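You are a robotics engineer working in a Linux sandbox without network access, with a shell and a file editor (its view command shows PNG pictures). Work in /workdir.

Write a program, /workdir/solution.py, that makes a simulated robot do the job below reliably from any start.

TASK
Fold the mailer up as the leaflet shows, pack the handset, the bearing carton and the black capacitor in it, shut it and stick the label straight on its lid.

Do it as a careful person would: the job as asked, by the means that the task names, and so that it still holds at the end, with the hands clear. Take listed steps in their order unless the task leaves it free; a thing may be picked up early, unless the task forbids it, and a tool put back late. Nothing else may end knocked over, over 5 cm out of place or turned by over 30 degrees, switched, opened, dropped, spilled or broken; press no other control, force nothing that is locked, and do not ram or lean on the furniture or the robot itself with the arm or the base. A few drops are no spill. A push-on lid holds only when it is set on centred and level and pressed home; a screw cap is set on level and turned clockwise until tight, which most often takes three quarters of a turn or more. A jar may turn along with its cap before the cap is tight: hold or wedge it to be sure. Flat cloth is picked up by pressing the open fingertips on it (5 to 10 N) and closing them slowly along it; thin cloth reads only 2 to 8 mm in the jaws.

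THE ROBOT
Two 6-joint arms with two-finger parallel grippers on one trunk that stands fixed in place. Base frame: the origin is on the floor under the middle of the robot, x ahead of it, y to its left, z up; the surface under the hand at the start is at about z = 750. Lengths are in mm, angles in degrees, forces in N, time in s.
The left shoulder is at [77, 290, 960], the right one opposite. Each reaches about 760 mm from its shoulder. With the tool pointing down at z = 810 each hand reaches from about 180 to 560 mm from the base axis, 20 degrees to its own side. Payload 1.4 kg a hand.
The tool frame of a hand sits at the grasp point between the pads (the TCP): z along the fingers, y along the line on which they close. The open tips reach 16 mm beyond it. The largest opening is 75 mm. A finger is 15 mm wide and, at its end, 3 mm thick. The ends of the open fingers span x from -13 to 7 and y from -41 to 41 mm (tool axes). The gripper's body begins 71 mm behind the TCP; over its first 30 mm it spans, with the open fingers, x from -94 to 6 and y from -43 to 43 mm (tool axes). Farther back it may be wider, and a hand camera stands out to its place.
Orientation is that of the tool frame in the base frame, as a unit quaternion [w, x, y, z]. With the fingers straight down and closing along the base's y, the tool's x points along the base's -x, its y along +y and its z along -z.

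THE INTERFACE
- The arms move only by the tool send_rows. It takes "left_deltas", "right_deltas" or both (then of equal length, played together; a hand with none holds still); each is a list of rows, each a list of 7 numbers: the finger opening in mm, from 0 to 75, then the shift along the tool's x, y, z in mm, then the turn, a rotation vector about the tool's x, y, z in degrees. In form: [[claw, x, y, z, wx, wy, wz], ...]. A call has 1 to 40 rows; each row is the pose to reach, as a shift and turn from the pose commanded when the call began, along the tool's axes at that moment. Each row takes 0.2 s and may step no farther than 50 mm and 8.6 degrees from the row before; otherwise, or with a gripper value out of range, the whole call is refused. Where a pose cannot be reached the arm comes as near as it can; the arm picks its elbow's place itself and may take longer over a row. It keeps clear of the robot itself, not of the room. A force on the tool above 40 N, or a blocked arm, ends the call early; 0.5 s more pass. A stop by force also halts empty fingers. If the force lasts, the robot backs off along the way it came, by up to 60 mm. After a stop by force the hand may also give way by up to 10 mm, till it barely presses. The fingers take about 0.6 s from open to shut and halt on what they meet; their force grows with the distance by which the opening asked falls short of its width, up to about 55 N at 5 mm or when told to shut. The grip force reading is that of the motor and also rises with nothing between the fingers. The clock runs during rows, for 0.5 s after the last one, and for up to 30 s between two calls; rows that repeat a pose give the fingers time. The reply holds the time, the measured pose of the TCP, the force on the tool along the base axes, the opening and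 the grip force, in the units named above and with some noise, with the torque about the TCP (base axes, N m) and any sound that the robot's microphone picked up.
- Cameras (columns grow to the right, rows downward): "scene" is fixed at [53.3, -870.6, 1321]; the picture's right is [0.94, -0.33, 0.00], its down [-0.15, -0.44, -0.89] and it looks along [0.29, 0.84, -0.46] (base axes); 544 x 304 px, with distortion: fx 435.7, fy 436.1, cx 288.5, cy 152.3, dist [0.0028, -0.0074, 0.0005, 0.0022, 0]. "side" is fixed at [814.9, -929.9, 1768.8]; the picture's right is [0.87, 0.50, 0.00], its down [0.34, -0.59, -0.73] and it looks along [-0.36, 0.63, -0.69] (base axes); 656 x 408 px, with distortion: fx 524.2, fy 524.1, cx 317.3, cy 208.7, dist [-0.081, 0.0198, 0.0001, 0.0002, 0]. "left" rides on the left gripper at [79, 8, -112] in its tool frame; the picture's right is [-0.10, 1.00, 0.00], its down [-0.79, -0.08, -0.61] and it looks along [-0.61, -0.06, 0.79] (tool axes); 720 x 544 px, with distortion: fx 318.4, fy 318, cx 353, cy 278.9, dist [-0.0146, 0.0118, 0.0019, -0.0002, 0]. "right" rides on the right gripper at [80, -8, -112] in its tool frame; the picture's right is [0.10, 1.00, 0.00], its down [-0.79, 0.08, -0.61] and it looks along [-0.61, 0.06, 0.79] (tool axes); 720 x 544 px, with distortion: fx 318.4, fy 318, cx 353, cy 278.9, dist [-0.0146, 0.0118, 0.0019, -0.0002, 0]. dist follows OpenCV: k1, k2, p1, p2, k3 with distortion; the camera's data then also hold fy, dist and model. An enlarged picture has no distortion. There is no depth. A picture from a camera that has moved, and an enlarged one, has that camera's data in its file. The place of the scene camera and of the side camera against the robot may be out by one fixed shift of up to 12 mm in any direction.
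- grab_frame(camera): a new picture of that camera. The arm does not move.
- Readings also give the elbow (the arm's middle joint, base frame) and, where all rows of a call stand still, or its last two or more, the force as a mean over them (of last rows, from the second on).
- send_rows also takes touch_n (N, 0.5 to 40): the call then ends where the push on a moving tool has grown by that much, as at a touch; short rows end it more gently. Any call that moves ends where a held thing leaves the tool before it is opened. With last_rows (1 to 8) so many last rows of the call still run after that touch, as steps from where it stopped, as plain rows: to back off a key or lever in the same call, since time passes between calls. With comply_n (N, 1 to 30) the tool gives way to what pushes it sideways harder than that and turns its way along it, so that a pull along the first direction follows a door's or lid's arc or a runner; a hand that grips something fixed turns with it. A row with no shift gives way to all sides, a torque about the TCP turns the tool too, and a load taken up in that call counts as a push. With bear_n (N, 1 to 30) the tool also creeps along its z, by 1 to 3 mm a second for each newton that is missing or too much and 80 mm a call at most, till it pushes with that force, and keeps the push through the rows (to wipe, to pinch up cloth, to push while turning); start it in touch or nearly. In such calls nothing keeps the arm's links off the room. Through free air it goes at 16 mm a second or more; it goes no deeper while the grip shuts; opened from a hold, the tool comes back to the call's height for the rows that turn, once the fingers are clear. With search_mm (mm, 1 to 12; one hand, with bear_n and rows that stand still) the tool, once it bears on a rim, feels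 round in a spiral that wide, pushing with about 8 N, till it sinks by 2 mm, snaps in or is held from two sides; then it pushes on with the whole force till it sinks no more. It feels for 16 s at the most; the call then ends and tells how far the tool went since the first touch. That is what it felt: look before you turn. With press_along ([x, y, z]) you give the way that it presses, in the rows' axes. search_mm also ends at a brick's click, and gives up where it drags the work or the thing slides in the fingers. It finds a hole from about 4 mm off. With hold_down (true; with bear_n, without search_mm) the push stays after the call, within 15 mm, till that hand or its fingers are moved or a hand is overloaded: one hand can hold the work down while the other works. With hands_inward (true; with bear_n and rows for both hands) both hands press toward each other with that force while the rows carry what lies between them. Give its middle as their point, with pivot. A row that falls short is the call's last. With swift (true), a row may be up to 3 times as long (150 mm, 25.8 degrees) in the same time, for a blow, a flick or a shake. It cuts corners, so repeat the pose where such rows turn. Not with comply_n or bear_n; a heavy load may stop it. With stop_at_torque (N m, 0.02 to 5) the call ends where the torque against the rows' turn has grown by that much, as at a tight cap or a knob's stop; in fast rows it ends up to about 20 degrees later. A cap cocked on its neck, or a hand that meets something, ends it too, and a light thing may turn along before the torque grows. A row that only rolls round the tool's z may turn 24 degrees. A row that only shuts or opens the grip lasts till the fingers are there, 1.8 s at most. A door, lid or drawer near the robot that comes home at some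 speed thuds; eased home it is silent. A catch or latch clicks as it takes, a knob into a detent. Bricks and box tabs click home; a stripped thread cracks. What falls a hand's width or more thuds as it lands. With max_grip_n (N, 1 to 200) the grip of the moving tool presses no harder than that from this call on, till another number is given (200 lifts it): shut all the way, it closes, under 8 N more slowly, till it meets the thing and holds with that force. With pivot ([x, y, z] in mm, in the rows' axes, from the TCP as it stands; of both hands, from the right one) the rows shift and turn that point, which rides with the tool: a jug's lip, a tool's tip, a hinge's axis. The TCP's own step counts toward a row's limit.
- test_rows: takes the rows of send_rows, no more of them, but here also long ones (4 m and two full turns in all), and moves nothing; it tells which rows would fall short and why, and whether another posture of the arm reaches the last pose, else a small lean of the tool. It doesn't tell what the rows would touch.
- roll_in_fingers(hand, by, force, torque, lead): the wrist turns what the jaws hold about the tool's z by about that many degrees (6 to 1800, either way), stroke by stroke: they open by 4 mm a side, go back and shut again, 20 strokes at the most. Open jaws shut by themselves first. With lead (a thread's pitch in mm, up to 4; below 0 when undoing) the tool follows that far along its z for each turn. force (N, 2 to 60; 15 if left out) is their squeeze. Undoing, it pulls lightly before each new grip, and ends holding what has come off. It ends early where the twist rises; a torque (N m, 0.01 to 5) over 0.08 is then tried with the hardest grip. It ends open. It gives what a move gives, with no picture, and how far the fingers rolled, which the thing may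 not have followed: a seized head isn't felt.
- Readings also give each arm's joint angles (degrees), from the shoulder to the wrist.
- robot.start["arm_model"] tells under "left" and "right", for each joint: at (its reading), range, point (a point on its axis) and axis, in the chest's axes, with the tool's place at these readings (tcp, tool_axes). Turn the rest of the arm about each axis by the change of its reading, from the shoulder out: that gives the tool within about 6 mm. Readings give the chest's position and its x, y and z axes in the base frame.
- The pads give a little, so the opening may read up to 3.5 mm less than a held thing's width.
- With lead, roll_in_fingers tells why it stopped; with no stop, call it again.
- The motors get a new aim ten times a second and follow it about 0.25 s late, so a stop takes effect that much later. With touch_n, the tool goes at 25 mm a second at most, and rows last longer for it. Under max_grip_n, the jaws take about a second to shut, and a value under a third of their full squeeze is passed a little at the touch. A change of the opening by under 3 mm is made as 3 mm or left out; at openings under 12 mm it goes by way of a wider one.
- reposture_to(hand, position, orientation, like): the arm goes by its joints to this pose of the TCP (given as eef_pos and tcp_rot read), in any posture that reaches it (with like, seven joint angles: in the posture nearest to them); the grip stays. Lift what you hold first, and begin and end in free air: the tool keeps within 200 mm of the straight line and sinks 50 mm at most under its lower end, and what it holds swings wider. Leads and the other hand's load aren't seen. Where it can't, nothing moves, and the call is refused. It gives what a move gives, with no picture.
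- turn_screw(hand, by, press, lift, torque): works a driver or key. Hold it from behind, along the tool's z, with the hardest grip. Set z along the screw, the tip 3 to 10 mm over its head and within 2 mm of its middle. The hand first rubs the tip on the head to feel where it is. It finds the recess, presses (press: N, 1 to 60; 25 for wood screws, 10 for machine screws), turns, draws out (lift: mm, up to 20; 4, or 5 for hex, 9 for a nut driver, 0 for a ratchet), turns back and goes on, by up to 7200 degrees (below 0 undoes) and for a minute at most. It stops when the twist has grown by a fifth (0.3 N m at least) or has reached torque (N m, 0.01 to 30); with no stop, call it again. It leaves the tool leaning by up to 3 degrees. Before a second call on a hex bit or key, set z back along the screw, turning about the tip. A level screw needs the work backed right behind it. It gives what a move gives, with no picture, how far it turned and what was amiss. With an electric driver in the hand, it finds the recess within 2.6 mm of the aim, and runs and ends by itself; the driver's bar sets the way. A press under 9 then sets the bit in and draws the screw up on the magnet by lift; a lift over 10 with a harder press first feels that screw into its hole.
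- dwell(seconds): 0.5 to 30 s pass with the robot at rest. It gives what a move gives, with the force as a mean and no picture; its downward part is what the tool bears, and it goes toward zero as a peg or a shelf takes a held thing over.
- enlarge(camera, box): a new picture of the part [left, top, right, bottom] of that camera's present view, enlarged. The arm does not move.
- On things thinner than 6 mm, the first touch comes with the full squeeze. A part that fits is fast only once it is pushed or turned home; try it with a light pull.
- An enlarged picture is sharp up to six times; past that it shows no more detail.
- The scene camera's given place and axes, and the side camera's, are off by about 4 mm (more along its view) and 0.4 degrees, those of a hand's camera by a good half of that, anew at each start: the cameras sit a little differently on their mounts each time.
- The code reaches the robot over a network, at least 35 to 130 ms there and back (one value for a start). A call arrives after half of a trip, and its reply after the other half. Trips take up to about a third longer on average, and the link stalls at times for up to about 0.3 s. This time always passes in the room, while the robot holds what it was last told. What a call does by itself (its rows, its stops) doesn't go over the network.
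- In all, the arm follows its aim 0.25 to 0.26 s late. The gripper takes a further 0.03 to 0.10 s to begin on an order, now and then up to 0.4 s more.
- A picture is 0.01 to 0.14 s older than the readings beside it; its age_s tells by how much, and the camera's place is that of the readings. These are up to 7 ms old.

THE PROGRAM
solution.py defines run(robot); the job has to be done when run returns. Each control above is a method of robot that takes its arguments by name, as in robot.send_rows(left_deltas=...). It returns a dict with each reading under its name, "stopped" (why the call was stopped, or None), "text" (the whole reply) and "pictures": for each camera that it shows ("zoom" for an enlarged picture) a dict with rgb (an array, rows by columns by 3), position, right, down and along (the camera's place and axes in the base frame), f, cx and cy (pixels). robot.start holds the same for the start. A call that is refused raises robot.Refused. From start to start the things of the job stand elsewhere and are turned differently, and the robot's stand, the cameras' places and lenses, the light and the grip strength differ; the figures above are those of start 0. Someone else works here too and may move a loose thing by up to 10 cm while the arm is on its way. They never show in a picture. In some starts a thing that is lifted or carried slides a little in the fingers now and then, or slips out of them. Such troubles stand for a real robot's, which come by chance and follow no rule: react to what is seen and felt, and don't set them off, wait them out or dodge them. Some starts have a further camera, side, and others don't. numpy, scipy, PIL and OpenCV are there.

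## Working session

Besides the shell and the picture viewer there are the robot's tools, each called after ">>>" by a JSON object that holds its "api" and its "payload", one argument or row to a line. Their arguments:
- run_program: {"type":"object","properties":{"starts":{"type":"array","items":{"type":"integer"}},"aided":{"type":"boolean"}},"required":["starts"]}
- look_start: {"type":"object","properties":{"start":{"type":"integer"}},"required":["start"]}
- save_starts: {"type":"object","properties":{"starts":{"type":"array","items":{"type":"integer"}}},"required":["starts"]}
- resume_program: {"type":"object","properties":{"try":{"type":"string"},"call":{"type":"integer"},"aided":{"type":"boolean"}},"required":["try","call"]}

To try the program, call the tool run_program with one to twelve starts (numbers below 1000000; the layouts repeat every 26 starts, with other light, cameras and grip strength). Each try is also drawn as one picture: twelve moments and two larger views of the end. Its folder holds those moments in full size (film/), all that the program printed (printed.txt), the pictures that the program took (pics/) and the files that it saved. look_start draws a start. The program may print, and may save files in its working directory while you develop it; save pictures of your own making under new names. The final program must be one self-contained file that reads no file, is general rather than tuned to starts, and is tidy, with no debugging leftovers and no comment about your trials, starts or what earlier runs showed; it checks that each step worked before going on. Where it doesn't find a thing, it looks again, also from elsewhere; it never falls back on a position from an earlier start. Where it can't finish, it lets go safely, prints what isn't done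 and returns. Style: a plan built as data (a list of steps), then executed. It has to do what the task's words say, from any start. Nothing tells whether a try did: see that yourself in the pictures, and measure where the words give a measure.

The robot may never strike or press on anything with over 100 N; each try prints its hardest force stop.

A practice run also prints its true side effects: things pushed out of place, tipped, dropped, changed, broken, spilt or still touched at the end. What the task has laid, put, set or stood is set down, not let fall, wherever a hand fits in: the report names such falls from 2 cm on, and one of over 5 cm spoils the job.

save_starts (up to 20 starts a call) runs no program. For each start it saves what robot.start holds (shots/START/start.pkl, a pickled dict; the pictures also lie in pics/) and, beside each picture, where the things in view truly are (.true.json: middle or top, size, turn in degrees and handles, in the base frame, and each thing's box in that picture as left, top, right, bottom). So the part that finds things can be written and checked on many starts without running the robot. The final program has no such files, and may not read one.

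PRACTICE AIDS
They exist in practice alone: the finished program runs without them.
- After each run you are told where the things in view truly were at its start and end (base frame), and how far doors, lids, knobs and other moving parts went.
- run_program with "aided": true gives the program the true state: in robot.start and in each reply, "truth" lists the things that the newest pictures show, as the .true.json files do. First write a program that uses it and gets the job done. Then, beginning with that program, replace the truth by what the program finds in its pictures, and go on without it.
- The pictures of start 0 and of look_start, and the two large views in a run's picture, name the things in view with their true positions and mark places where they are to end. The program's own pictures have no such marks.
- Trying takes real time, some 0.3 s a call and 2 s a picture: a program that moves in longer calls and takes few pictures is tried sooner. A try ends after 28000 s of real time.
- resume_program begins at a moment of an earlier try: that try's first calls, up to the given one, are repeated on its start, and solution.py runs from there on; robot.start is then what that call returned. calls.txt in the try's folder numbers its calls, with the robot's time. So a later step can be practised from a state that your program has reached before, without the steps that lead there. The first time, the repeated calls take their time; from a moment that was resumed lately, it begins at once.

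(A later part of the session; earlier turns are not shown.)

```bash
cd /workdir && wc -l sol/*.py && cat sol/70_skills.py
```

```text
   155 sol/10_geometry.py
   215 sol/20_arm.py
   120 sol/30_mailer.py
   351 sol/40_vision.py
   365 sol/50_cell.py
   138 sol/60_survey.py
   273 sol/70_skills.py
   537 sol/80_fold.py
   178 sol/82_pack.py
   154 sol/84_shut.py
   142 sol/86_label.py
   116 sol/90_plan.py
  2744 total
# ---------------------------------------------------------------------------- what a hand can do

FINGER_ENDS = corners((-7.6, 5), (-3, 3), (16,))
PINCH_FORCE = 25
PIN_FORCE = 16
SET_SHARE = 0.59      # so much of a fold stays in the card
SWEEP_LEANS = (15, 30, 45, 57)
CREASE_STIFFNESS = {'front': 5.6, 'back': 5.6, 'lid': 6.0, 'tuck': 2.8, 'wing': 3.0, 'ear': 0.7}    # N mm per degree


def possible(plan, *args):
    """Whether a way to do something can be planned."""
    with suppress(Trouble):
        return bool(plan(*args))


def first_way(plan, options):
    """The plan for the first of these options that has one."""
    for option in options[:-1]:
        with suppress(Trouble):
            return plan(option)
    return plan(options[-1])


def nearer_first(point):
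    return sorted(HANDS, key=lambda hand: -SIGN[hand] * (point[1] + 20))


def leaning(cell, leans, step=30):
    """All ways to hold the tool at these leans, square to the mailer."""
    return [aim(cell.mailer.yaw() + heading, lean, spin) for lean in leans for heading in (range(0, 360, step) if lean else (0,))
            for spin in range(0, 360, step)]


def swivel_costs(rotations, most=35):
    rotations = np.array(rotations)
    apart = np.degrees(np.arccos(((np.einsum('aij,bij->ab', rotations, rotations) - 1) / 2).clip(-1, 1)))
    return np.where(apart <= most, 0.2 * apart, np.inf)


def standing(point, rotation, normal=UP):
    """The pose in which the shut fingertips just touch a surface at a point."""
    T = at(point, rotation)
    return pose(-normal * ((apply(T, FINGER_ENDS) - point) @ normal).min()) @ T


def backed(T, distance):
    return T @ pose((0, 0, -distance))


def raised(T, height):
    return pose(height * UP) @ T


def swept_by(cell, hand, poses, opening=0):
    """Points on a hand in all of these poses."""
    arm = cell.arms[hand]
    return thinned(np.vstack([arm.cloud(arm.readings_for(T), opening) for T in poses]))


def watch(cell, hand, height=30):
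    """Stand back to the hand's own side, its camera on the mailer."""
    target = cell.mailer.point('floor', 10, 30 * SIGN[hand], height)
    cell.travel(hand, cell.vantage(hand, target, 310, heading=cell.mailer.yaw() - 60 * SIGN[hand], lean=36 + height / 5))


def come_down(cell, hand, T, force, height=25, most=6):
    """Set the shut fingertips down at a pose and press with a force."""
    cell.approach(hand, raised(T, height), 0)
    cell.glide(hand, [raised(T, 4)])
    cell.settle(hand, 2, 1)
    cell.glide(hand, [T, T], [ZERO, -force * UP], 40, wait=0.2)
    if cell.miss(hand)[2] > most:
        raise Trouble(f'the {hand} hand finds nothing to press on')


def lift_off(cell, hand, height=25):
    T = cell.arms[hand].target()
    cell.glide(hand, [T, raised(T, height)], ZERO, 70)


def pin_pose(cell, hand, points, states=(), leans=(0, 15, 30, 42), toward=UP, without=(), beside=NOTHING):
    """How to press on one of these points, clear of the states to come; the wrist would lie toward a direction."""
    later = thinned(np.vstack([beside] + [cell.obstacles(hand, state, without) for state in (cell.mailer, *states)]))
    options = list(product(points, leaning(cell, leans, 15)))
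    place = lambda option, k: raised(standing(*option), 25 * k)
    penalties = np.array([20 * (1 - unit(R @ WRIST) @ unit(toward)) for _, R in options])
    penalties += np.repeat(range(len(points)), len(options) // len(points))
    return cell.choose(hand, options, place, [later, cell.obstacles(hand, without=without)], penalties=penalties)[0]


def pinch_poses(cell, hand, panel, spot, states, headings, bends=None, flips=(1, -1), opening=0, without=(), through=()):
    """How to hold a panel by its faces at a spot in each state; the jaws may turn it to any of the bends.

    With an opening, two poses come first: before and around the panel as it is now.
    through names further panels that lie between the fingers.
    """
    options = list(product(headings, flips, bends or [cell.mailer.angles[panel]]))
    grips = [pose((*spot, 0), rz(heading) @ [[0, 0, 1], [flip, 0, 0], [0, flip, 0]]) for heading, flip, _ in options]
    first = 2 * (opening > 0)
    states = [states[0]] * first + list(states)
    scenes = [cell.obstacles(hand, state, without + (panel, *through) * (k >= first)) for k, state in enumerate(states)]
    place = lambda i, k: backed(states[k].folded({panel: options[i][2]}).poses[panel] @ grips[i], 45 * (k < first - 1))
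    change = [[0.2 * abs(a[2] - b[2]) if a[:2] == b[:2] and abs(a[2] - b[2]) < 21 else np.inf for a in options] for b in options]
    return cell.choose(hand, range(len(options)), place, scenes, [opening] * first + [5] * (len(states) - first),
                       np.array(change), np.array([abs(bend - cell.mailer.angles[panel]) / 20 for _, _, bend in options]))


def squeeze(cell, hand, force=PINCH_FORCE):
    cell.grip(hand, 0, force, 1.2)
    if not cell.pinches(hand):
        raise Trouble(f'the {hand} fingers miss the card')


def pinch(cell, hand, grip, opening=30):
    cell.approach(hand, backed(grip, 45), opening)
    cell.glide(hand, [grip])
    cell.settle(hand, 2, 1)
    squeeze(cell, hand)


def holding(cell, hand, panel, measured=False):
    """Gives, for a state of the mailer, the pose of the hand that holds this panel."""
    arm = cell.arms[hand]
    grip = inv(cell.mailer.poses[panel]) @ (arm.tool() if measured else arm.target())
    return lambda state: state.poses[panel] @ grip


def let_go(cell, hand, opening=30, distance=45):
    cell.grip(hand, opening)
    cell.glide(hand, [backed(cell.arms[hand].target(), distance)], ZERO, 90)


def push_through(cell, hand, poses, forces, speed=60, most=10):
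    """Follow poses against the expected forces; what the fingertips fall short of one adds to the push."""
    extra = 0.0
    for k, (T, force) in enumerate(zip(poses, forces)):
        way, last = unit(force), k == len(poses) - 1
        for _ in range(2 + last):
            cell.glide(hand, [T], force + extra * way, speed)
            extra = np.clip(extra + 0.9 * cell.push_force(hand, way), -np.linalg.norm(force), most)
            if abs(cell.miss(hand) @ way) < (2 if last else 6):
                break


def insist(cell, hand, T, force, speed, **options):
    """Go on to a pose though what is between the fingers gives way."""
    for _ in range(5):
        with suppress(Slip):
            return cell.glide(hand, [T], force, speed, **options)
    raise Trouble(f'the {hand} hand does not get on')


def sprung_back(angle):
    """Where a crease comes to rest after it was held at an angle."""
    return max(0.0, min(SET_SHARE * angle, angle - 24))


def overfold(angle):
    return angle / SET_SHARE


@lru_cache(maxsize=None)
def finger_cloud():
    """Points along the edges of the shut fingers."""
    edges = [(x, s * thick, 16 - height) for height, width, thick in FINGER for x in (5, 5 - width) for s in (1, -1)]
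    return np.vstack([spaced(a, b, 4) for a, b in zip(edges, edges[4:])])


def behind(mailer, panel, spot, rotation):
    """The shut fingers, their tips under a spot, just touching a panel's outer face; the tips' gap; the lever of the touch."""
    frame, (_, point, axis, outline) = mailer.poses[panel], PANELS[panel]
    T = at(mailer.point(panel, *spot), rotation)
    fingers = apply(inv(frame) @ T, finger_cloud())
    fingers = fingers[inside(outline, fingers)]
    depth = fingers[:, 2].max()
    touch = fingers[fingers[:, 2] > depth - 1].mean(0) * (1, 1, 0)
    return pose(-(depth + CARD / 2) * frame[:3, 2]) @ T, depth, np.linalg.norm(np.cross(touch - point, axis))


def sweep_poses(cell, hand, panel, spot, states, forces, leans=SWEEP_LEANS, ending=None, beside=NOTHING):
    """How to come in behind a panel and push it through the states, at one spot or at one for each.

    Two poses of approach come first.
    """
    rotations = leaning(cell, leans)
    spots = np.broadcast_to(spot, (len(states), 2))[[0, 0, *range(len(states))]]
    states = [states[0], states[0], *states]
    scenes = [np.vstack([cell.obstacles(hand, state, (panel,) * (k > 1)), beside]) for k, state in enumerate(states)]
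    touches = [[behind(state, panel, spot, R) for R in rotations] for state, spot in zip(states[2:], spots[2:])]
    touches = touches[:1] * 2 + touches
    depths, levers = np.array([[touch[1:] for touch in row] for row in touches]).transpose(2, 0, 1)

    def place(i, k):
        T = touches[k][i][0]
        height = lambda T: apply(T, FINGER_ENDS)[:, 2].min() - BOARD_Z
        if k > 1:
            return T if height(T) > 4 else None
        T = pose(-8 * states[k].poses[panel][:3, 2]) @ T
        return backed(raised(T, max(0, 3 - height(T))), 40 * (k == 0))

    wanted = np.array([[0.85 * lever_of(panel, spot)] for spot in spots])
    penalties = np.where(depths < 32, depths / 2 + (wanted - levers).clip(0, None) ** 2 / 8, np.inf)
    if ending is not None:
        penalties[-1] += swivel_costs([ending, *rotations])[0, 1:]
    return cell.choose(hand, range(len(rotations)), place, scenes, change=swivel_costs(rotations), penalties=penalties,
                       forces=[ZERO, ZERO, *forces], steady=3)


def stages(mailer, crease, end, step=20):
    """The states on the way to a crease's angle."""
    return [mailer.folded({crease: angle}) for angle in spaced(mailer.angles[crease], end, step)]


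def crease_moment(crease, angle, rest):
    """The moment in N mm that holds a crease at an angle, if it would rest at another."""
    return CREASE_STIFFNESS[crease.split()[-1]] * (angle - max(rest, sprung_back(angle)))


def lever_of(panel, spot):
    _, point, axis, _ = PANELS[panel]
    return np.linalg.norm(np.cross((*spot, 0) - point, axis))


def push_forces(states, panel, spot):
    """The forces with which a fingertip pushes a panel; it lifts as little as its friction allows."""
    forces = []
    for state in states:
        normal = state.poses[panel][:3, 2]
        way = unit(normal * (1, 1, 0.4 if normal[2] > 0 else 1))
        moment = crease_moment(panel, state.angles[panel], states[0].angles[panel])
        forces.append(way / (way @ normal) * moment / lever_of(panel, spot))
    return np.array(forces)


def sweep(cell, hand, panel, spot, end, rest, leans):
    """Push a panel over to an angle, hold it there and let it spring back to about its rest.

    Given two spots, the fingertips slide from the first to the second on the way, and return at the second.
    """
    states = stages(cell.mailer, panel, end)
    spots = np.linspace(*np.broadcast_to(spot, (2, 2)), len(states))
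    forces = push_forces(states, panel, spots[-1])
    poses = sweep_poses(cell, hand, panel, spots, states, forces, leans)
    cell.travel(hand, poses[0], 0)
    cell.glide(hand, poses[1:3])
    push_through(cell, hand, poses[3:], forces[1:])
    cell.mailer = states[-1]
    snap(cell, 'pushed', ()); tipinfo(cell, hand)
    cell.wait(4)
    before = states[0].folded({panel: states[0].angles[panel] - 12})
    back = [pose(state.point(panel, *spots[-1]) - state.point(panel, *there)) @ T
            for T, state, there in zip(poses[1:], [before, *states], [spots[0], *spots]) if state.angles[panel] > rest - 38][::-1]
    cell.glide(hand, back[1:] + [backed(back[-1], 40)], ZERO, 90)
    cell.mailer = cell.mailer.folded({panel: rest})


def fold_over(cell, hand, panel, spot, wanted, least, doubts, leans=SWEEP_LEANS, height=30):
    """Fold a panel over, harder each time, till it is seen to stay beyond the least angle; the other hand holds the mailer.

    doubts names other creases that may move.
    """
    for more in (0, 6, 12, None):
        if cell.mailer.angles[panel] > least:
            return
        if cell.mailer.angles['back'] < UPRIGHT - 8:
            raise Trouble('the back wall has sunk')
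        if more is not None:
            sweep(cell, hand, panel, spot, overfold(wanted) + more, wanted, leans)
            watch(cell, hand, height)
            cell.look(HANDS, doubts | {panel: 14}, (5, 5, 0.6, 0.6, 0.6, 2.5))
            report(cell, 'swept')
    raise Trouble(f'the {panel} does not stay folded')
```

```bash
cd /workdir && cat sol/80_fold.py
```

```text
# ---------------------------------------------------------------------------- lifting the blank off the board

OVERHANG = 35
SEESAW_TILT = 17
FRONT_BENDS = (70, 64, 58, 52)
FIRST_BEND = 64
UPRIGHT = 74        # from this angle on, the side walls will draw a wall or an ear upright
PIN_LEAVES = 125
WING_SPOT = (186, 120)


def overhang(cell, floor):
    """How far the front wall's right corner stands out over the board's edge."""
    return cell.edge - apply(floor, (-118, -83, 0))[0]


def tipping_yaws(cell):
    """Between these yaws the left hand reaches the wing and the right one keeps clear of the robot's stand."""
    return np.interp(cell.edge, (250, 350), (-19.5, -16)), np.interp(cell.edge, (200, 250), (-7.5, -3))


def ready_to_tip(cell, floor):
    least, most = tipping_yaws(cell)
    return abs(overhang(cell, floor) - OVERHANG) < 8 and least < yaw_of(floor) < most


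@lru_cache(maxsize=None)
def blank_rim():
    """Points on the flat blank's outline that a fingertip can stand beside, and the outward directions."""
    points, outward = (np.vstack(part) for part in zip(*map(panel_edges, PANELS)))
    covered = lambda spots: np.any([inside(panel[3], spots) for panel in PANELS.values()], axis=0)
    along = np.cross(UP, outward)
    rim = ~covered(points + 4 * outward)
    free = rim.copy()
    for sideways in (-14, 0, 14):
        free &= covered(points - 3 * outward + sideways * along)
        for out in (5, 18, 30):
            free &= ~covered(points + out * outward + sideways * along)
    return points[rim], points[free], outward[free]


def slide_room(cell, floor, pivot, angle):
    """How near the blank comes to anything else while it turns about a pivot."""
    things = [apply(T, block_cloud((-l / 2, l / 2), (-w / 2, w / 2), (0, 0), 15))
              for name, T in cell.items.items() for l, w, _ in [ITEMS[name][0]]]
    things = np.vstack(things + [apply(cell.label, block_cloud(*FEEDER[:2], (0, 0), 15))])[:, :2]
    rooms = []
    for part in np.linspace(0, angle, int(abs(angle) / 6) + 2)[1:]:
        moved = about(pivot, rz(part)) @ floor
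        rim = apply(moved, blank_rim()[0][::2])[:, :2]
        rooms += [np.linalg.norm(rim[:, None] - things, axis=2).min(), cell.edge + BOARD_DEPTH + 25 - rim[:, 0].max(),
                  rim[:, 0].min() - cell.edge + 90]
    return min(rooms)


def turns_that_ready(cell, floor):
    """Turns about a point of the blank that leave it ready to be tipped: (cost, pivot, angle)."""
    spots = [(0, 198), (0, 160), (0, 110), (0, 50), (0, -50), (0, -110), (0, -160), (0, -198), (-90, 105), (-90, 0),
             (87, 105), (87, 0), (87, -105), (185, 105), (185, 0), (185, -105)]
    turns = []
    for pivot in apply(floor, np.c_[spots, np.full(len(spots), CARD / 2)]):
        angles = np.arange(*np.add(tipping_yaws(cell), (2, -2)), 0.25) - yaw_of(floor)
        misses = np.array([abs(overhang(cell, about(pivot, rz(a)) @ floor) - OVERHANG) for a in angles])
        if misses.min() < 2 and pivot[0] > cell.edge + 25:
            angle = angles[misses.argmin()]
            room = slide_room(cell, floor, pivot, angle)
            end = about(pivot, rz(angle)) @ floor
            cost = max(0, 25 - room) ** 2 / 10 + 0.5 * abs(yaw_of(end) + 11) + 0.05 * abs(end[1, 3]) + 0.1 * abs(angle)
            turns.append((cost, pivot, angle))
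    return sorted(turns, key=lambda turn_: turn_[0])


def turns_toward_ready(cell):
    """The turns to try next, best first; where one will not do, the first of two."""
    floor = cell.mailer.floor
    turns = turns_that_ready(cell, floor)
    if turns and turns[0][0] < 25:
        return turns
    for spot, yaw in product(product((-30, 30, 87, 150), (-60, 0, 60)), (-35, -20, 0, 12)):
        pivot, angle = apply(floor, (*spot, CARD / 2)), yaw - yaw_of(floor)
        second = turns_that_ready(cell, about(pivot, rz(angle)) @ floor) if abs(angle) > 4 else []
        if second:
            cost = max(0, 25 - slide_room(cell, floor, pivot, angle)) ** 2 / 10 + 0.1 * abs(angle)
            turns.append((8 + cost + second[0][0], pivot, angle))
    return sorted(turns, key=lambda turn_: turn_[0])


def plan_turn(cell, pivot, angle):
    """Which hand pushes the blank's edge to turn it, its poses, and the ways that it pushes."""
    _, points, outward = blank_rim()
    points, outward = apply(cell.mailer.floor, points), outward @ cell.mailer.floor[:3, :3].T
    ways = np.sign(angle) * np.cross(UP, points - pivot)
    levers = np.linalg.norm(ways, axis=1)
    square = -(ways * outward).sum(1) / levers
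    motions = [about(pivot, rz(a)) for a in np.linspace(0, angle, int(abs(angle) / 12) + 2)]
    for i in np.argsort(-square ** 4 * np.minimum(levers, 300))[:40:3]:
        spots = [apply(motion, (*points[i, :2], BOARD_Z)) for motion in motions]
        pushes = [-motion[:3, :3] @ outward[i] for motion in motions]
        if square[i] < 0.8 or min(spot[0] for spot in spots) < cell.edge + 20:
            continue
        hand = 'left' if np.mean(spots, axis=0)[1] > pivot[1] else 'right'

        def place(rotation, k):
            j = max(0, k - 2)
            T = standing(spots[j], rotation)
            T = pose(-pushes[j] * (((apply(T, FINGER_ENDS) - spots[j]) @ pushes[j]).max() + 9 * (k < 2))) @ T
            return raised(T, 25 * (k == 0)) if abs(rotation[:, 2] @ pushes[j]) < 0.4 else None

        rotations = leaning(cell, (0, 15, 30))
        scenes = [cell.obstacles(hand, without=('other hand',))] * (len(spots) + 2)
        try:
            poses = cell.choose(hand, rotations, place, scenes, change=swivel_costs(rotations),
                                penalties=np.array([10 * (1 + R[2, 2]) for R in rotations]))
        except Trouble:
            continue
        pin = pin_pose(cell, OTHER[hand], [pivot], toward=(0, -SIGN[hand], 3), without=('other hand',), beside=swept_by(cell, hand, poses))
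        return hand, poses[1:], pushes, pin
    raise Trouble('no edge of the blank can be pushed')


def look_at_flat_blank(cell, hand, doubt=(15, 15, 0.3, 0.2, 0.2, 5)):
    cell.travel(hand, cell.vantage(hand, cell.mailer.point('floor', 0, 40 * SIGN[hand]), 300))
    cell.look([hand], floor_doubt=doubt)


def slide_to_edge(cell):
    """Turn the blank about a fingertip until its right front corner stands out over the board's edge."""
    for _ in range(6):
        if ready_to_tip(cell, cell.mailer.floor):
            return
        for _, pivot, angle in turns_toward_ready(cell)[:12]:
            try:
                hand, poses, pushes, pin = plan_turn(cell, pivot, angle)
                break
            except Trouble:
                continue
        else:
            break
        park(cell, hand)
        come_down(cell, OTHER[hand], pin, 7)
        come_down(cell, hand, poses[0], 4)
        force = 3.0
        cell.glide(hand, poses[1:], force * np.array(pushes) - 4 * UP, 50)
        for _ in range(2):
            force = float(np.clip(force + 0.8 * cell.push_force(hand, pushes[-1]), 1, 10))
            cell.glide(hand, poses[-1:], force * pushes[-1] - 4 * UP, 50)
        lift_off(cell, hand)
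        lift_off(cell, OTHER[hand])
        cell.mailer = cell.mailer.moved(about(pivot, rz(angle)))
        park(cell, OTHER[hand])
        look_at_flat_blank(cell, hand)
    raise Trouble('the blank cannot be slid to the edge of the board')


def tipped(cell, tilt):
    return cell.mailer.moved(about((cell.edge, 0, BOARD_Z), ry(-tilt)))


def tip_blank(cell):
    """Press the overhanging corner down, so that the lid rises off the board."""
    spot = (-108, -72, CARD / 2)
    flat, high = cell.mailer, tipped(cell, SEESAW_TILT)
    T = pin_pose(cell, 'right', [flat.point('front', *spot)], [high], leans=(0, 12, 24, 34), without=('other hand',))
    park(cell, 'right')
    cell.travel('left', cell.vantage('left', high.point('lid', 130, 60), 280, heading=-70, lean=40, mailer=tipped(cell, 30),
                                     beside=swept_by(cell, 'right', [T, raised(T, 25)])))
    come_down(cell, 'right', T, 1)
    lowered = pose(high.point('front', *spot) - flat.point('front', *spot)) @ T
    push_through(cell, 'right', [lowered], [-4 * UP], speed=20)
    cell.mailer = high
    cell.look(['left'], floor_doubt=(8, 8, 10, 2, 7, 3))


def drawn_in(cell):
    return pose((max(0, 250 - cell.edge), 0, 0))


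def laid_flat(cell):
    """The tipped blank with its floor back on the board, clear of the robot's stand."""
    normal = cell.mailer.floor[:3, 2]
    back = about((cell.edge, cell.mailer.floor[1, 3], BOARD_Z), turn(np.degrees(np.cross(normal, UP))))
    return cell.mailer.moved(drawn_in(cell) @ back).level()


def hinged(flat, angle):
    """The blank swung up about its front crease."""
    return Mailer(flat.floor @ about(PANELS['front'][1], ry(-angle)), flat.angles | {'front': angle})


def take_wing(cell):
    """Take the raised blank by its left wing, with a grip that can swing it far up."""
    flat = laid_flat(cell)
    plan = lambda bend: pinch_poses(cell, 'left', 'left wing', WING_SPOT, [cell.mailer, hinged(flat, 28), hinged(flat, bend)],
                                    range(-100, -39, 3), [27], [-1], 75, ('other hand',))
    pinch(cell, 'left', first_way(plan, FRONT_BENDS)[1], 75)
    cell.mailer = cell.mailer.folded({'left wing': 27})
    lift_off(cell, 'right')


def bend_front_wall(cell):
    """Hold the front wall down and swing the rest up, so that the wall will stand off the board."""
    flat, follow = laid_flat(cell), holding(cell, 'left', 'left wing')
    cell.mailer = hinged(flat, 16)
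    cell.glide('left', [follow(cell.mailer)])

    def plan(bend):
        states = [hinged(flat, angle) for angle in np.linspace(16, bend, 5)]
        poses = [follow(state) for state in states]
        if joint_margin(cell.arms['left'].readings_for(poses[-1])) < 2:
            raise Trouble('the left hand cannot swing the blank up')
        spots = [flat.point('front', -70, y, CARD / 2) for y in (45, 25)]
        return states, poses, pin_pose(cell, 'right', spots, states, beside=swept_by(cell, 'left', poses))

    states, poses, pin = first_way(plan, FRONT_BENDS)
    come_down(cell, 'right', pin, PIN_FORCE + 2)
    cell.glide('left', poses[1:], [2.7 * state.floor[:3, 2] for state in states[1:]], wait=3)
    cell.glide('left', poses[:1:-1], ZERO, 90)
    lift_off(cell, 'right')
    cell.glide('left', poses[1:2])
    cell.mailer = states[1].folded({'front': sprung_back(states[-1].angles['front']) - 2})


def carry(cell, hand, panel, wish, suits, lift=35):
    """Carry the mailer by a held panel to the free place that is nearest to a wish (x, y, yaw) and suits."""
    arm, start, follow = cell.arms[hand], cell.mailer, holding(cell, hand, panel)
    here = place_of(start)
    moved = lambda place: start.moved(lying(*place) @ inv(lying(*here)))
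    things = cKDTree(cell.obstacles(hand, without=('other hand', *PANELS)))
    cloud = apply(inv(lying(*here)), thinned(np.vstack([start.cloud(), Mailer(lying(*here), start.angles).cloud()]), 10))
    room = lambda floor: things.query(apply(floor, cloud), distance_upper_bound=30)[0].min()
    least = min(12, room(lying(*here)) - 2)
    places = [here] + [place for place in product(wish[0] + np.arange(-45, 46, 15), wish[1] + np.arange(-120, 121, 15),
                                                  wish[2] + np.arange(-12, 13, 6)) if place[0] > cell.edge + 75]
    costs = [off_place(place, wish) + 3 * max(0, 30 - room(lying(*place))) + 15 * (place != here) for place in places]
    for _, place in sorted(zip(costs, places))[:60]:
        floors = [raised(blend(lying(*here), lying(*place), t), lift) for t in np.linspace(0, 1, 6)] + [lying(*place)]
        poses = [follow(start.moved(floor @ inv(lying(*here)))) for floor in floors] if place != here else []
        if all(joint_margin(arm.readings_for(T)) > 4 and room(floor) > least for T, floor in zip(poses, floors)) and suits(place):
            if poses:
                cell.glide(hand, poses, ZERO, 80)
            cell.mailer = moved(place)
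            return
    raise Trouble('there is no good place for the mailer')


def back_swing(cell, mailer, start, end, opening=0):
    """The states in which the back wall is folded over, and the poses of the hand that holds the wing."""
    states = stages(mailer.folded({'back': start}), 'back', PIN_LEAVES, 16)
    states += stages(states[-1], 'back', end, 10)[1:]
    return states, pinch_poses(cell, 'left', 'left wing', WING_SPOT, states, range(-135, -104, 10), range(-30, 41, 10),
                               [-1], opening, ('other hand',))


def work_place(cell):
    """Where both hands have room to work on the blank: x, y and yaw."""
    return 425, max(np.clip(cell.end - 380, -50, 0), cell.label[1, 3] + 310), 0


def place_off_feeder(cell):
    """Far enough from the label's feeder for the right hand to get under the right flap."""
    return 425, max(work_place(cell)[1], cell.label[1, 3] + 390), 0


def packing_place(cell):
    return 425, min(work_place(cell)[1], 0), 0


def off_place(place, wish):
    return abs(np.subtract(place, wish)) @ (1, 0.5, 2)


def place_of(mailer):
    return *mailer.floor[:2, 3], mailer.yaw()


def carry_blank(cell):
    suits = lambda place: possible(back_swing, cell, Mailer(lying(*place), cell.mailer.angles), FIRST_BEND, overfold(92))
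    watch(cell, 'right')
    carry(cell, 'left', 'left wing', work_place(cell), suits)
    watch(cell, 'right')
    cell.look(['right'], {'front': 5, 'back': 3, 'lid': 3}, (8, 8, 8, 3, 3, 3))


def floor_points(cell, *spots):
    return [cell.mailer.point('floor', x, y, CARD / 2) for x, y in spots]


def pin_under_lid(cell):
    states = stages(cell.mailer.folded({'back': 70}), 'back', PIN_LEAVES, 10)
    points = floor_points(cell, (5, -50), (0, -68), (-10, -60), (-20, -60))
    return pin_pose(cell, 'right', points, states, (35, 43, 51), (-0.5, -1, 1))


def swing_wing(cell):
    follow, states = holding(cell, 'left', 'left wing'), stages(cell.mailer, 'back', FIRST_BEND, 12)[1:]
    cell.glide('left', [follow(state) for state in states], [3.4 * state.poses['lid'][:3, 2] for state in states])
    cell.mailer = states[-1]


def bend_back_wall(cell):
    """Press the floor down and swing the wing up as far as this grip allows."""
    high, follow = cell.mailer, holding(cell, 'left', 'left wing')
    front = high.point('floor', -56, 0)
    flat = Mailer(lying(*front[:2], high.yaw()) @ pose((56, 0, 0)), high.angles)
    lowering = [Mailer(blend(high.floor, flat.floor, t), flat.angles | {'back': 32 * t}) for t in (0.33, 0.67, 1)]
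    cell.mailer = lowering[-1]
    T = pin_under_lid(cell)
    cell.mailer = high
    presses = [pose(apply(state.floor @ inv(flat.floor), apply(T, TIP)) - apply(T, TIP)) @ T for state in (high, *lowering)]
    cell.travel('right', raised(presses[0], 25), 0)
    cell.glide('right', presses[:1])
    cell.drive({'right': cell.path_through('right', presses[1:], -8 * UP),
                'left': cell.path_through('left', [follow(state) for state in lowering])}, 40)
    cell.glide('right', [T], -PIN_FORCE * UP)
    cell.mailer = lowering[-1]
    swing_wing(cell)
    snap(cell, 'swung', ('side',)); tipinfo(cell, 'left'); tipinfo(cell, 'right')


def retake_wing(cell):
    """Take the wing again if it was lost while the lid was still low."""
    if not cell.pinches('left') and cell.mailer.angles['back'] < 50:
        states = stages(cell.mailer, 'back', FIRST_BEND, 22)
        bend = cell.mailer.angles['left wing'] + 12
        grip = pinch_poses(cell, 'left', 'left wing', WING_SPOT, states, range(-120, -39, 4), [bend], [-1], 50, ('other hand',))[1]
        come_down(cell, 'right', pin_under_lid(cell), PIN_FORCE)
        pinch(cell, 'left', grip, 50)
        cell.mailer = cell.mailer.folded({'left wing': bend})
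        swing_wing(cell)


def raise_back_wall(cell):
    """Shift the grip and fold the lid far over the floor; the finger that holds the floor leaves on the way."""
    if cell.pinches('left'):
        states, poses = back_swing(cell, cell.mailer, FIRST_BEND, overfold(90))
        cell.grip('left', 14)
        cell.glide('left', poses[:1], 3 * states[0].poses['lid'][:3, 2])
    else:
        states, (_, _, *poses) = back_swing(cell, cell.mailer, cell.mailer.angles['back'], overfold(90), 50)
        come_down(cell, 'right', pin_under_lid(cell), PIN_FORCE)
        pinch(cell, 'left', poses[0], 50)
    squeeze(cell, 'left', PINCH_FORCE + 10)
    snap(cell, 'regrasped', ('side',)); tipinfo(cell, 'left'); tipinfo(cell, 'right')
    pinned = sum(state.angles['back'] <= PIN_LEAVES for state in states)
    forces = [3.8 * state.poses['lid'][:3, 2] - 2 * UP for state in states]
    cell.glide('left', poses[1:pinned], forces[1:pinned])
    cell.mailer = states[pinned - 1]
    snap(cell, 'pin leaves', ('side',)); tipinfo(cell, 'left'); tipinfo(cell, 'right')
    T = cell.arms['right'].target()
    cell.glide('right', [T, backed(raised(T, 8), 110)], ZERO, 90)
    cell.mailer = states[-1]
    watch(cell, 'right')
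    snap(cell, 'unpinned')
    cell.glide('left', poses[pinned:], -5 * UP, wait=1)
    snap(cell, 'over', ('scene', 'side', 'right')); tipinfo(cell, 'left')
    cell.wait(4)
    rest = sum(state.angles['back'] < 86 for state in states)
    cell.glide('left', poses[rest:][::-1], ZERO)
    cell.mailer = states[rest].folded({'left wing': 0})
    let_go(cell, 'left')
    cell.mailer = cell.mailer.folded({'back': 88})
    watch(cell, 'left')
    cell.look(HANDS, {'back': 10, 'lid': 6, 'left wing': 12})


def raise_front_wall(cell):
    """Hold the blank down and push the wall over in line with that finger, so that the blank does not turn."""
    states = stages(cell.mailer, 'front', overfold(87))
    T = pin_pose(cell, 'left', floor_points(cell, (26, 93), (22, 93)), states, (34, 42, 51), (0.2, 1, 0))
    come_down(cell, 'left', T, PIN_FORCE + 2)
    fold_over(cell, 'right', 'front', [(-107, 62), (-98, 62)], 87, UPRIGHT, {'back': 3, 'left front ear': 10, 'right front ear': 10})
    lift_off(cell, 'left')
    watch(cell, 'left')
    cell.look(HANDS, {'front': 3, 'back': 3, 'left front ear': 5, 'right front ear': 5})


def hold_box(cell, hand):
    """Pinch the front wall on the hand's own side and press the box onto the board."""
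    if cell.pinches(hand):
        return
    s = SIGN[hand]
    states = [cell.mailer, tilted(cell.mailer, OTHER[hand], CURL[0][0])]
    grip = pinch_poses(cell, hand, 'front', (-102, 32 * s), states, -s * np.arange(25, 51, 5), [89], opening=30)[1]
    pinch(cell, hand, grip)
    cell.glide(hand, [grip], -PIN_FORCE * UP)
    cell.mailer = cell.mailer.folded({'front': 89})
    cell.look(HANDS, {'front': 3}, (4, 4, 0.3, 0.2, 0.2, 2.5))


def release_box(cell, hand):
    if cell.pinches(hand):
        cell.glide(hand, [cell.arms[hand].target()], ZERO)
        let_go(cell, hand)
    watch(cell, hand)
    cell.look(HANDS, {'front': 3, 'back': 3, 'lid': 3})


def shift_box(cell, hand, place):
    """Draw the held box to a place, unless it is about there."""
    wish = place(cell)
    if off_place(place_of(cell.mailer), wish) > 20 or place_of(cell.mailer)[1] < wish[1] - 12:
        cell.glide(hand, [cell.arms[hand].target()], ZERO)
        carry(cell, hand, 'front', wish, lambda found: found[1] > wish[1] - 12, 4)
        cell.glide(hand, [cell.arms[hand].target()], -PIN_FORCE * UP)
        watch(cell, OTHER[hand])
        cell.look(HANDS, {'front': 3, 'back': 3, 'lid': 3})


def fold_ear(cell, side, wall):
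    """Fold an ear in; on a back ear the fingertips rub downward, which keeps its wall upright."""
    s = SIDES[side]
    spot, doubt = ([(88, 124 * s), (73, 124 * s)], 10) if wall == 'back' else ((-73, 120 * s), 3)
    fold_over(cell, side, f'{side} {wall} ear', spot, 88, UPRIGHT, {'back': doubt, 'front': 2})


def square_back_wall(cell, side):
    """A folded wall gives easily backward; push it upright again by the lid's wing."""
    if cell.mailer.angles['back'] > 81:
        return
    wing = f'{side} wing'
    states = stages(cell.mailer, 'back', 95, 10)
    forces = [1.2 * state.poses[wing][:3, 2] for state in states]
    poses = sweep_poses(cell, side, wing, (180, 100 * SIDES[side]), states, forces, (45, 57, 70))
    cell.travel(side, poses[0], 0)
    cell.glide(side, poses[1:3])
    cell.glide(side, poses[3:], forces[1:], 40, wait=0.6)
    cell.mailer = states[-1]
    snap(cell, 'squared'); tipinfo(cell, side)
    cell.glide(side, poses[-2::-1], ZERO)
    cell.mailer = cell.mailer.folded({'back': 86})
    watch(cell, side)
    cell.look(HANDS, {'back': 10, 'lid': 5, wing: 8})


CURL = ((11, 0, 0), (7, 9, 7), (3, 18, 13), (0, 28, 20), (0, 45, 28), (0, 62, 34), (0, 78, 38), (0, 90, 42))
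ROLL = ((42, 52, 14), (70, 54, 14), (92, 54, 14), (112, 48, 12), (135, 38, 7), (157, 22, 0))


def tilted(mailer, side, angle):
    """The box with one side raised."""
    s = SIDES[side]
    return Mailer(mailer.floor @ about((0, -87 * s, 0), rx(s * angle)), mailer.angles)


def curled(mailer, side, outer, inner):
    return mailer.folded({f'{side} outer': outer, f'{side} top': inner / 2, f'{side} inner': inner / 2})


def rolled_in(cell, side):
    angles = cell.mailer.angles
    return angles[f'{side} outer'] > 83 and angles[f'{side} top'] + angles[f'{side} inner'] > 164


def roll_poses(cell, side):
    """How the jaws straddle a raised wall while one finger rolls its inner wall over; the last pose squeezes it."""
    s, box = SIDES[side], cell.mailer
    states = [curled(box, side, 90, inner) for inner, _, _ in ROLL] + [curled(box, side, 90, 180)]
    handled = tuple(f'{side} {part}' for part in ('outer', 'top', 'inner', 'front ear', 'back ear'))

    def place(lean, k):
        R = box.floor[:3, :3] @ rx(-s * ROLL[k][2] if k < len(ROLL) else 0) @ aim(0, lean, 0)
        if k == len(ROLL):
            return standing(box.point('floor', 0, 83.5 * s, 22), R)
        touch = standing(states[k].point(f'{side} inner', 0, 191 * s, -CARD / 2), R, -states[k].poses[f'{side} inner'][:3, 2])
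        return touch @ pose((0, s * ROLL[k][1] / 2, 0))

    return states, cell.choose(side, range(8, 37, 4), place, [cell.obstacles(side, state, handled) for state in states],
                               [opening for _, opening, _ in ROLL] + [10], forces=[ZERO] * len(ROLL) + [-20 * UP])


def seat_tabs(cell, hand, T):
    """Squeeze the rolled wall shut and slide the fingers down it till both tabs click into the floor."""
    wanted = cell.clicks + 2
    for force in (7, 10, 7, 12):
        cell.arms[hand].opening = 0
        insist(cell, hand, T, ZERO, 20, wait=1.2, max_grip_n=15)
        snap(cell, 'squeezed', (OTHER[hand],)); tipinfo(cell, hand)
        insist(cell, hand, raised(T, -14), -1.8 * force * UP, 15, wait=0.6, max_grip_n=force)
        snap(cell, 'slid', (OTHER[hand],)); tipinfo(cell, hand)
        cell.glide(hand, [cell.arms[hand].tool()], ZERO)
        if cell.clicks >= wanted:
            return
        cell.grip(hand, 16)
        cell.glide(hand, [raised(T, 4)])
    raise Trouble('the tabs do not click into the floor')


def lift_flap(cell, side, follow):
    """Tilt the held box till its flap is seen high enough for a fingertip to get under it; gives the hand's tilt."""
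    holder, box, tilt = OTHER[side], cell.mailer, CURL[0][0]
    cell.mailer = tilted(box, side, tilt).folded({f'{holder} outer': max(tilt / 2, box.angles[f'{holder} outer'])})
    height = lambda: cell.mailer.point(f'{side} inner', 0, 212 * SIDES[side])[2]
    wanted = height()
    cell.glide(holder, [follow(box)], ZERO)
    for _ in range(4):
        cell.glide(holder, [follow(tilted(box, side, tilt))], ZERO)
        cell.settle(holder)
        cell.look(HANDS, {'front': 3, f'{side} outer': 2}, (3, 3, 4, 4, 4, 2))
        report(cell, 'tilt %.1f lack %.1f' % (tilt, wanted - height()))
        if height() > wanted - 6:
            return tilt
        tilt += min(5, (wanted - height()) / 5)
    raise Trouble(f'the {side} flap does not come off the board')


def roll_side(cell, side):
    """Tilt the box to get a finger under the flap, curl the flap in over the ears and squeeze it home."""
    holder, s, box, panel = OTHER[side], SIDES[side], cell.mailer, f'{side} inner'
    follow, inward = holding(cell, holder, 'front', True), -s * box.floor[:3, 1]
    resistance = lambda states: np.array([state.poses[panel][:3, 2] * (1 + state.angles[panel] / 14) for state in states])
    rolled, rolls = roll_poses(cell, side)
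    states = [tilted(curled(box, side, outer, inner), side, tilt) for tilt, outer, inner in CURL]
    lowered, forces = sum(tilt > 0 for tilt, _, _ in CURL), resistance(states)
    scale = lift_flap(cell, side, follow) / CURL[0][0]
    lowering = [follow(tilted(box, side, scale * tilt)) for tilt, _, _ in CURL[1:lowered + 1]]
    poses = sweep_poses(cell, side, panel, (0, 191 * s), states, forces, ending=rolls[0][:3, :3])
    cell.travel(side, poses[0], 0)
    cell.glide(side, poses[1:3])
    cell.drive({side: cell.path_through(side, poses[3:lowered + 3], forces[1:lowered + 1]),
                holder: cell.path_through(holder, lowering)}, 40)
    cell.glide(holder, [follow(box)], -PIN_FORCE * UP)
    cell.glide(side, poses[lowered + 3:], forces[lowered + 1:])
    drift = pose((cell.arms[holder].tip() - apply(follow(box), TIP)) * (1, 1, 0))
    cell.mailer = states[-1].moved(drift)
    cell.look([holder], {f'{side} top': 8, panel: 8}, (3, 3, 0.3, 0.2, 0.2, 2))
    drift = cell.mailer.floor @ inv(box.floor)
    snap(cell, 'upright', ()); tipinfo(cell, side)
    forces = resistance(rolled) + 2.5 * inward
    cell.arms[side].opening = 13
    for k, (inner, opening, _) in enumerate(ROLL):
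        insist(cell, side, drift @ rolls[k], forces[k] if inner < 120 else -3 * UP, 40, opening=opening)
    cell.glide(holder, [cell.arms[holder].tool()], -2 * UP)
    cell.mailer = rolled[-1].moved(drift)
    seat_tabs(cell, side, drift @ rolls[-1])
    let_go(cell, side, 30, 75)
    watch(cell, side)
    cell.look(HANDS, {f'{side} outer': 3, f'{side} inner': 8, 'back': 2, 'lid': 3})
```

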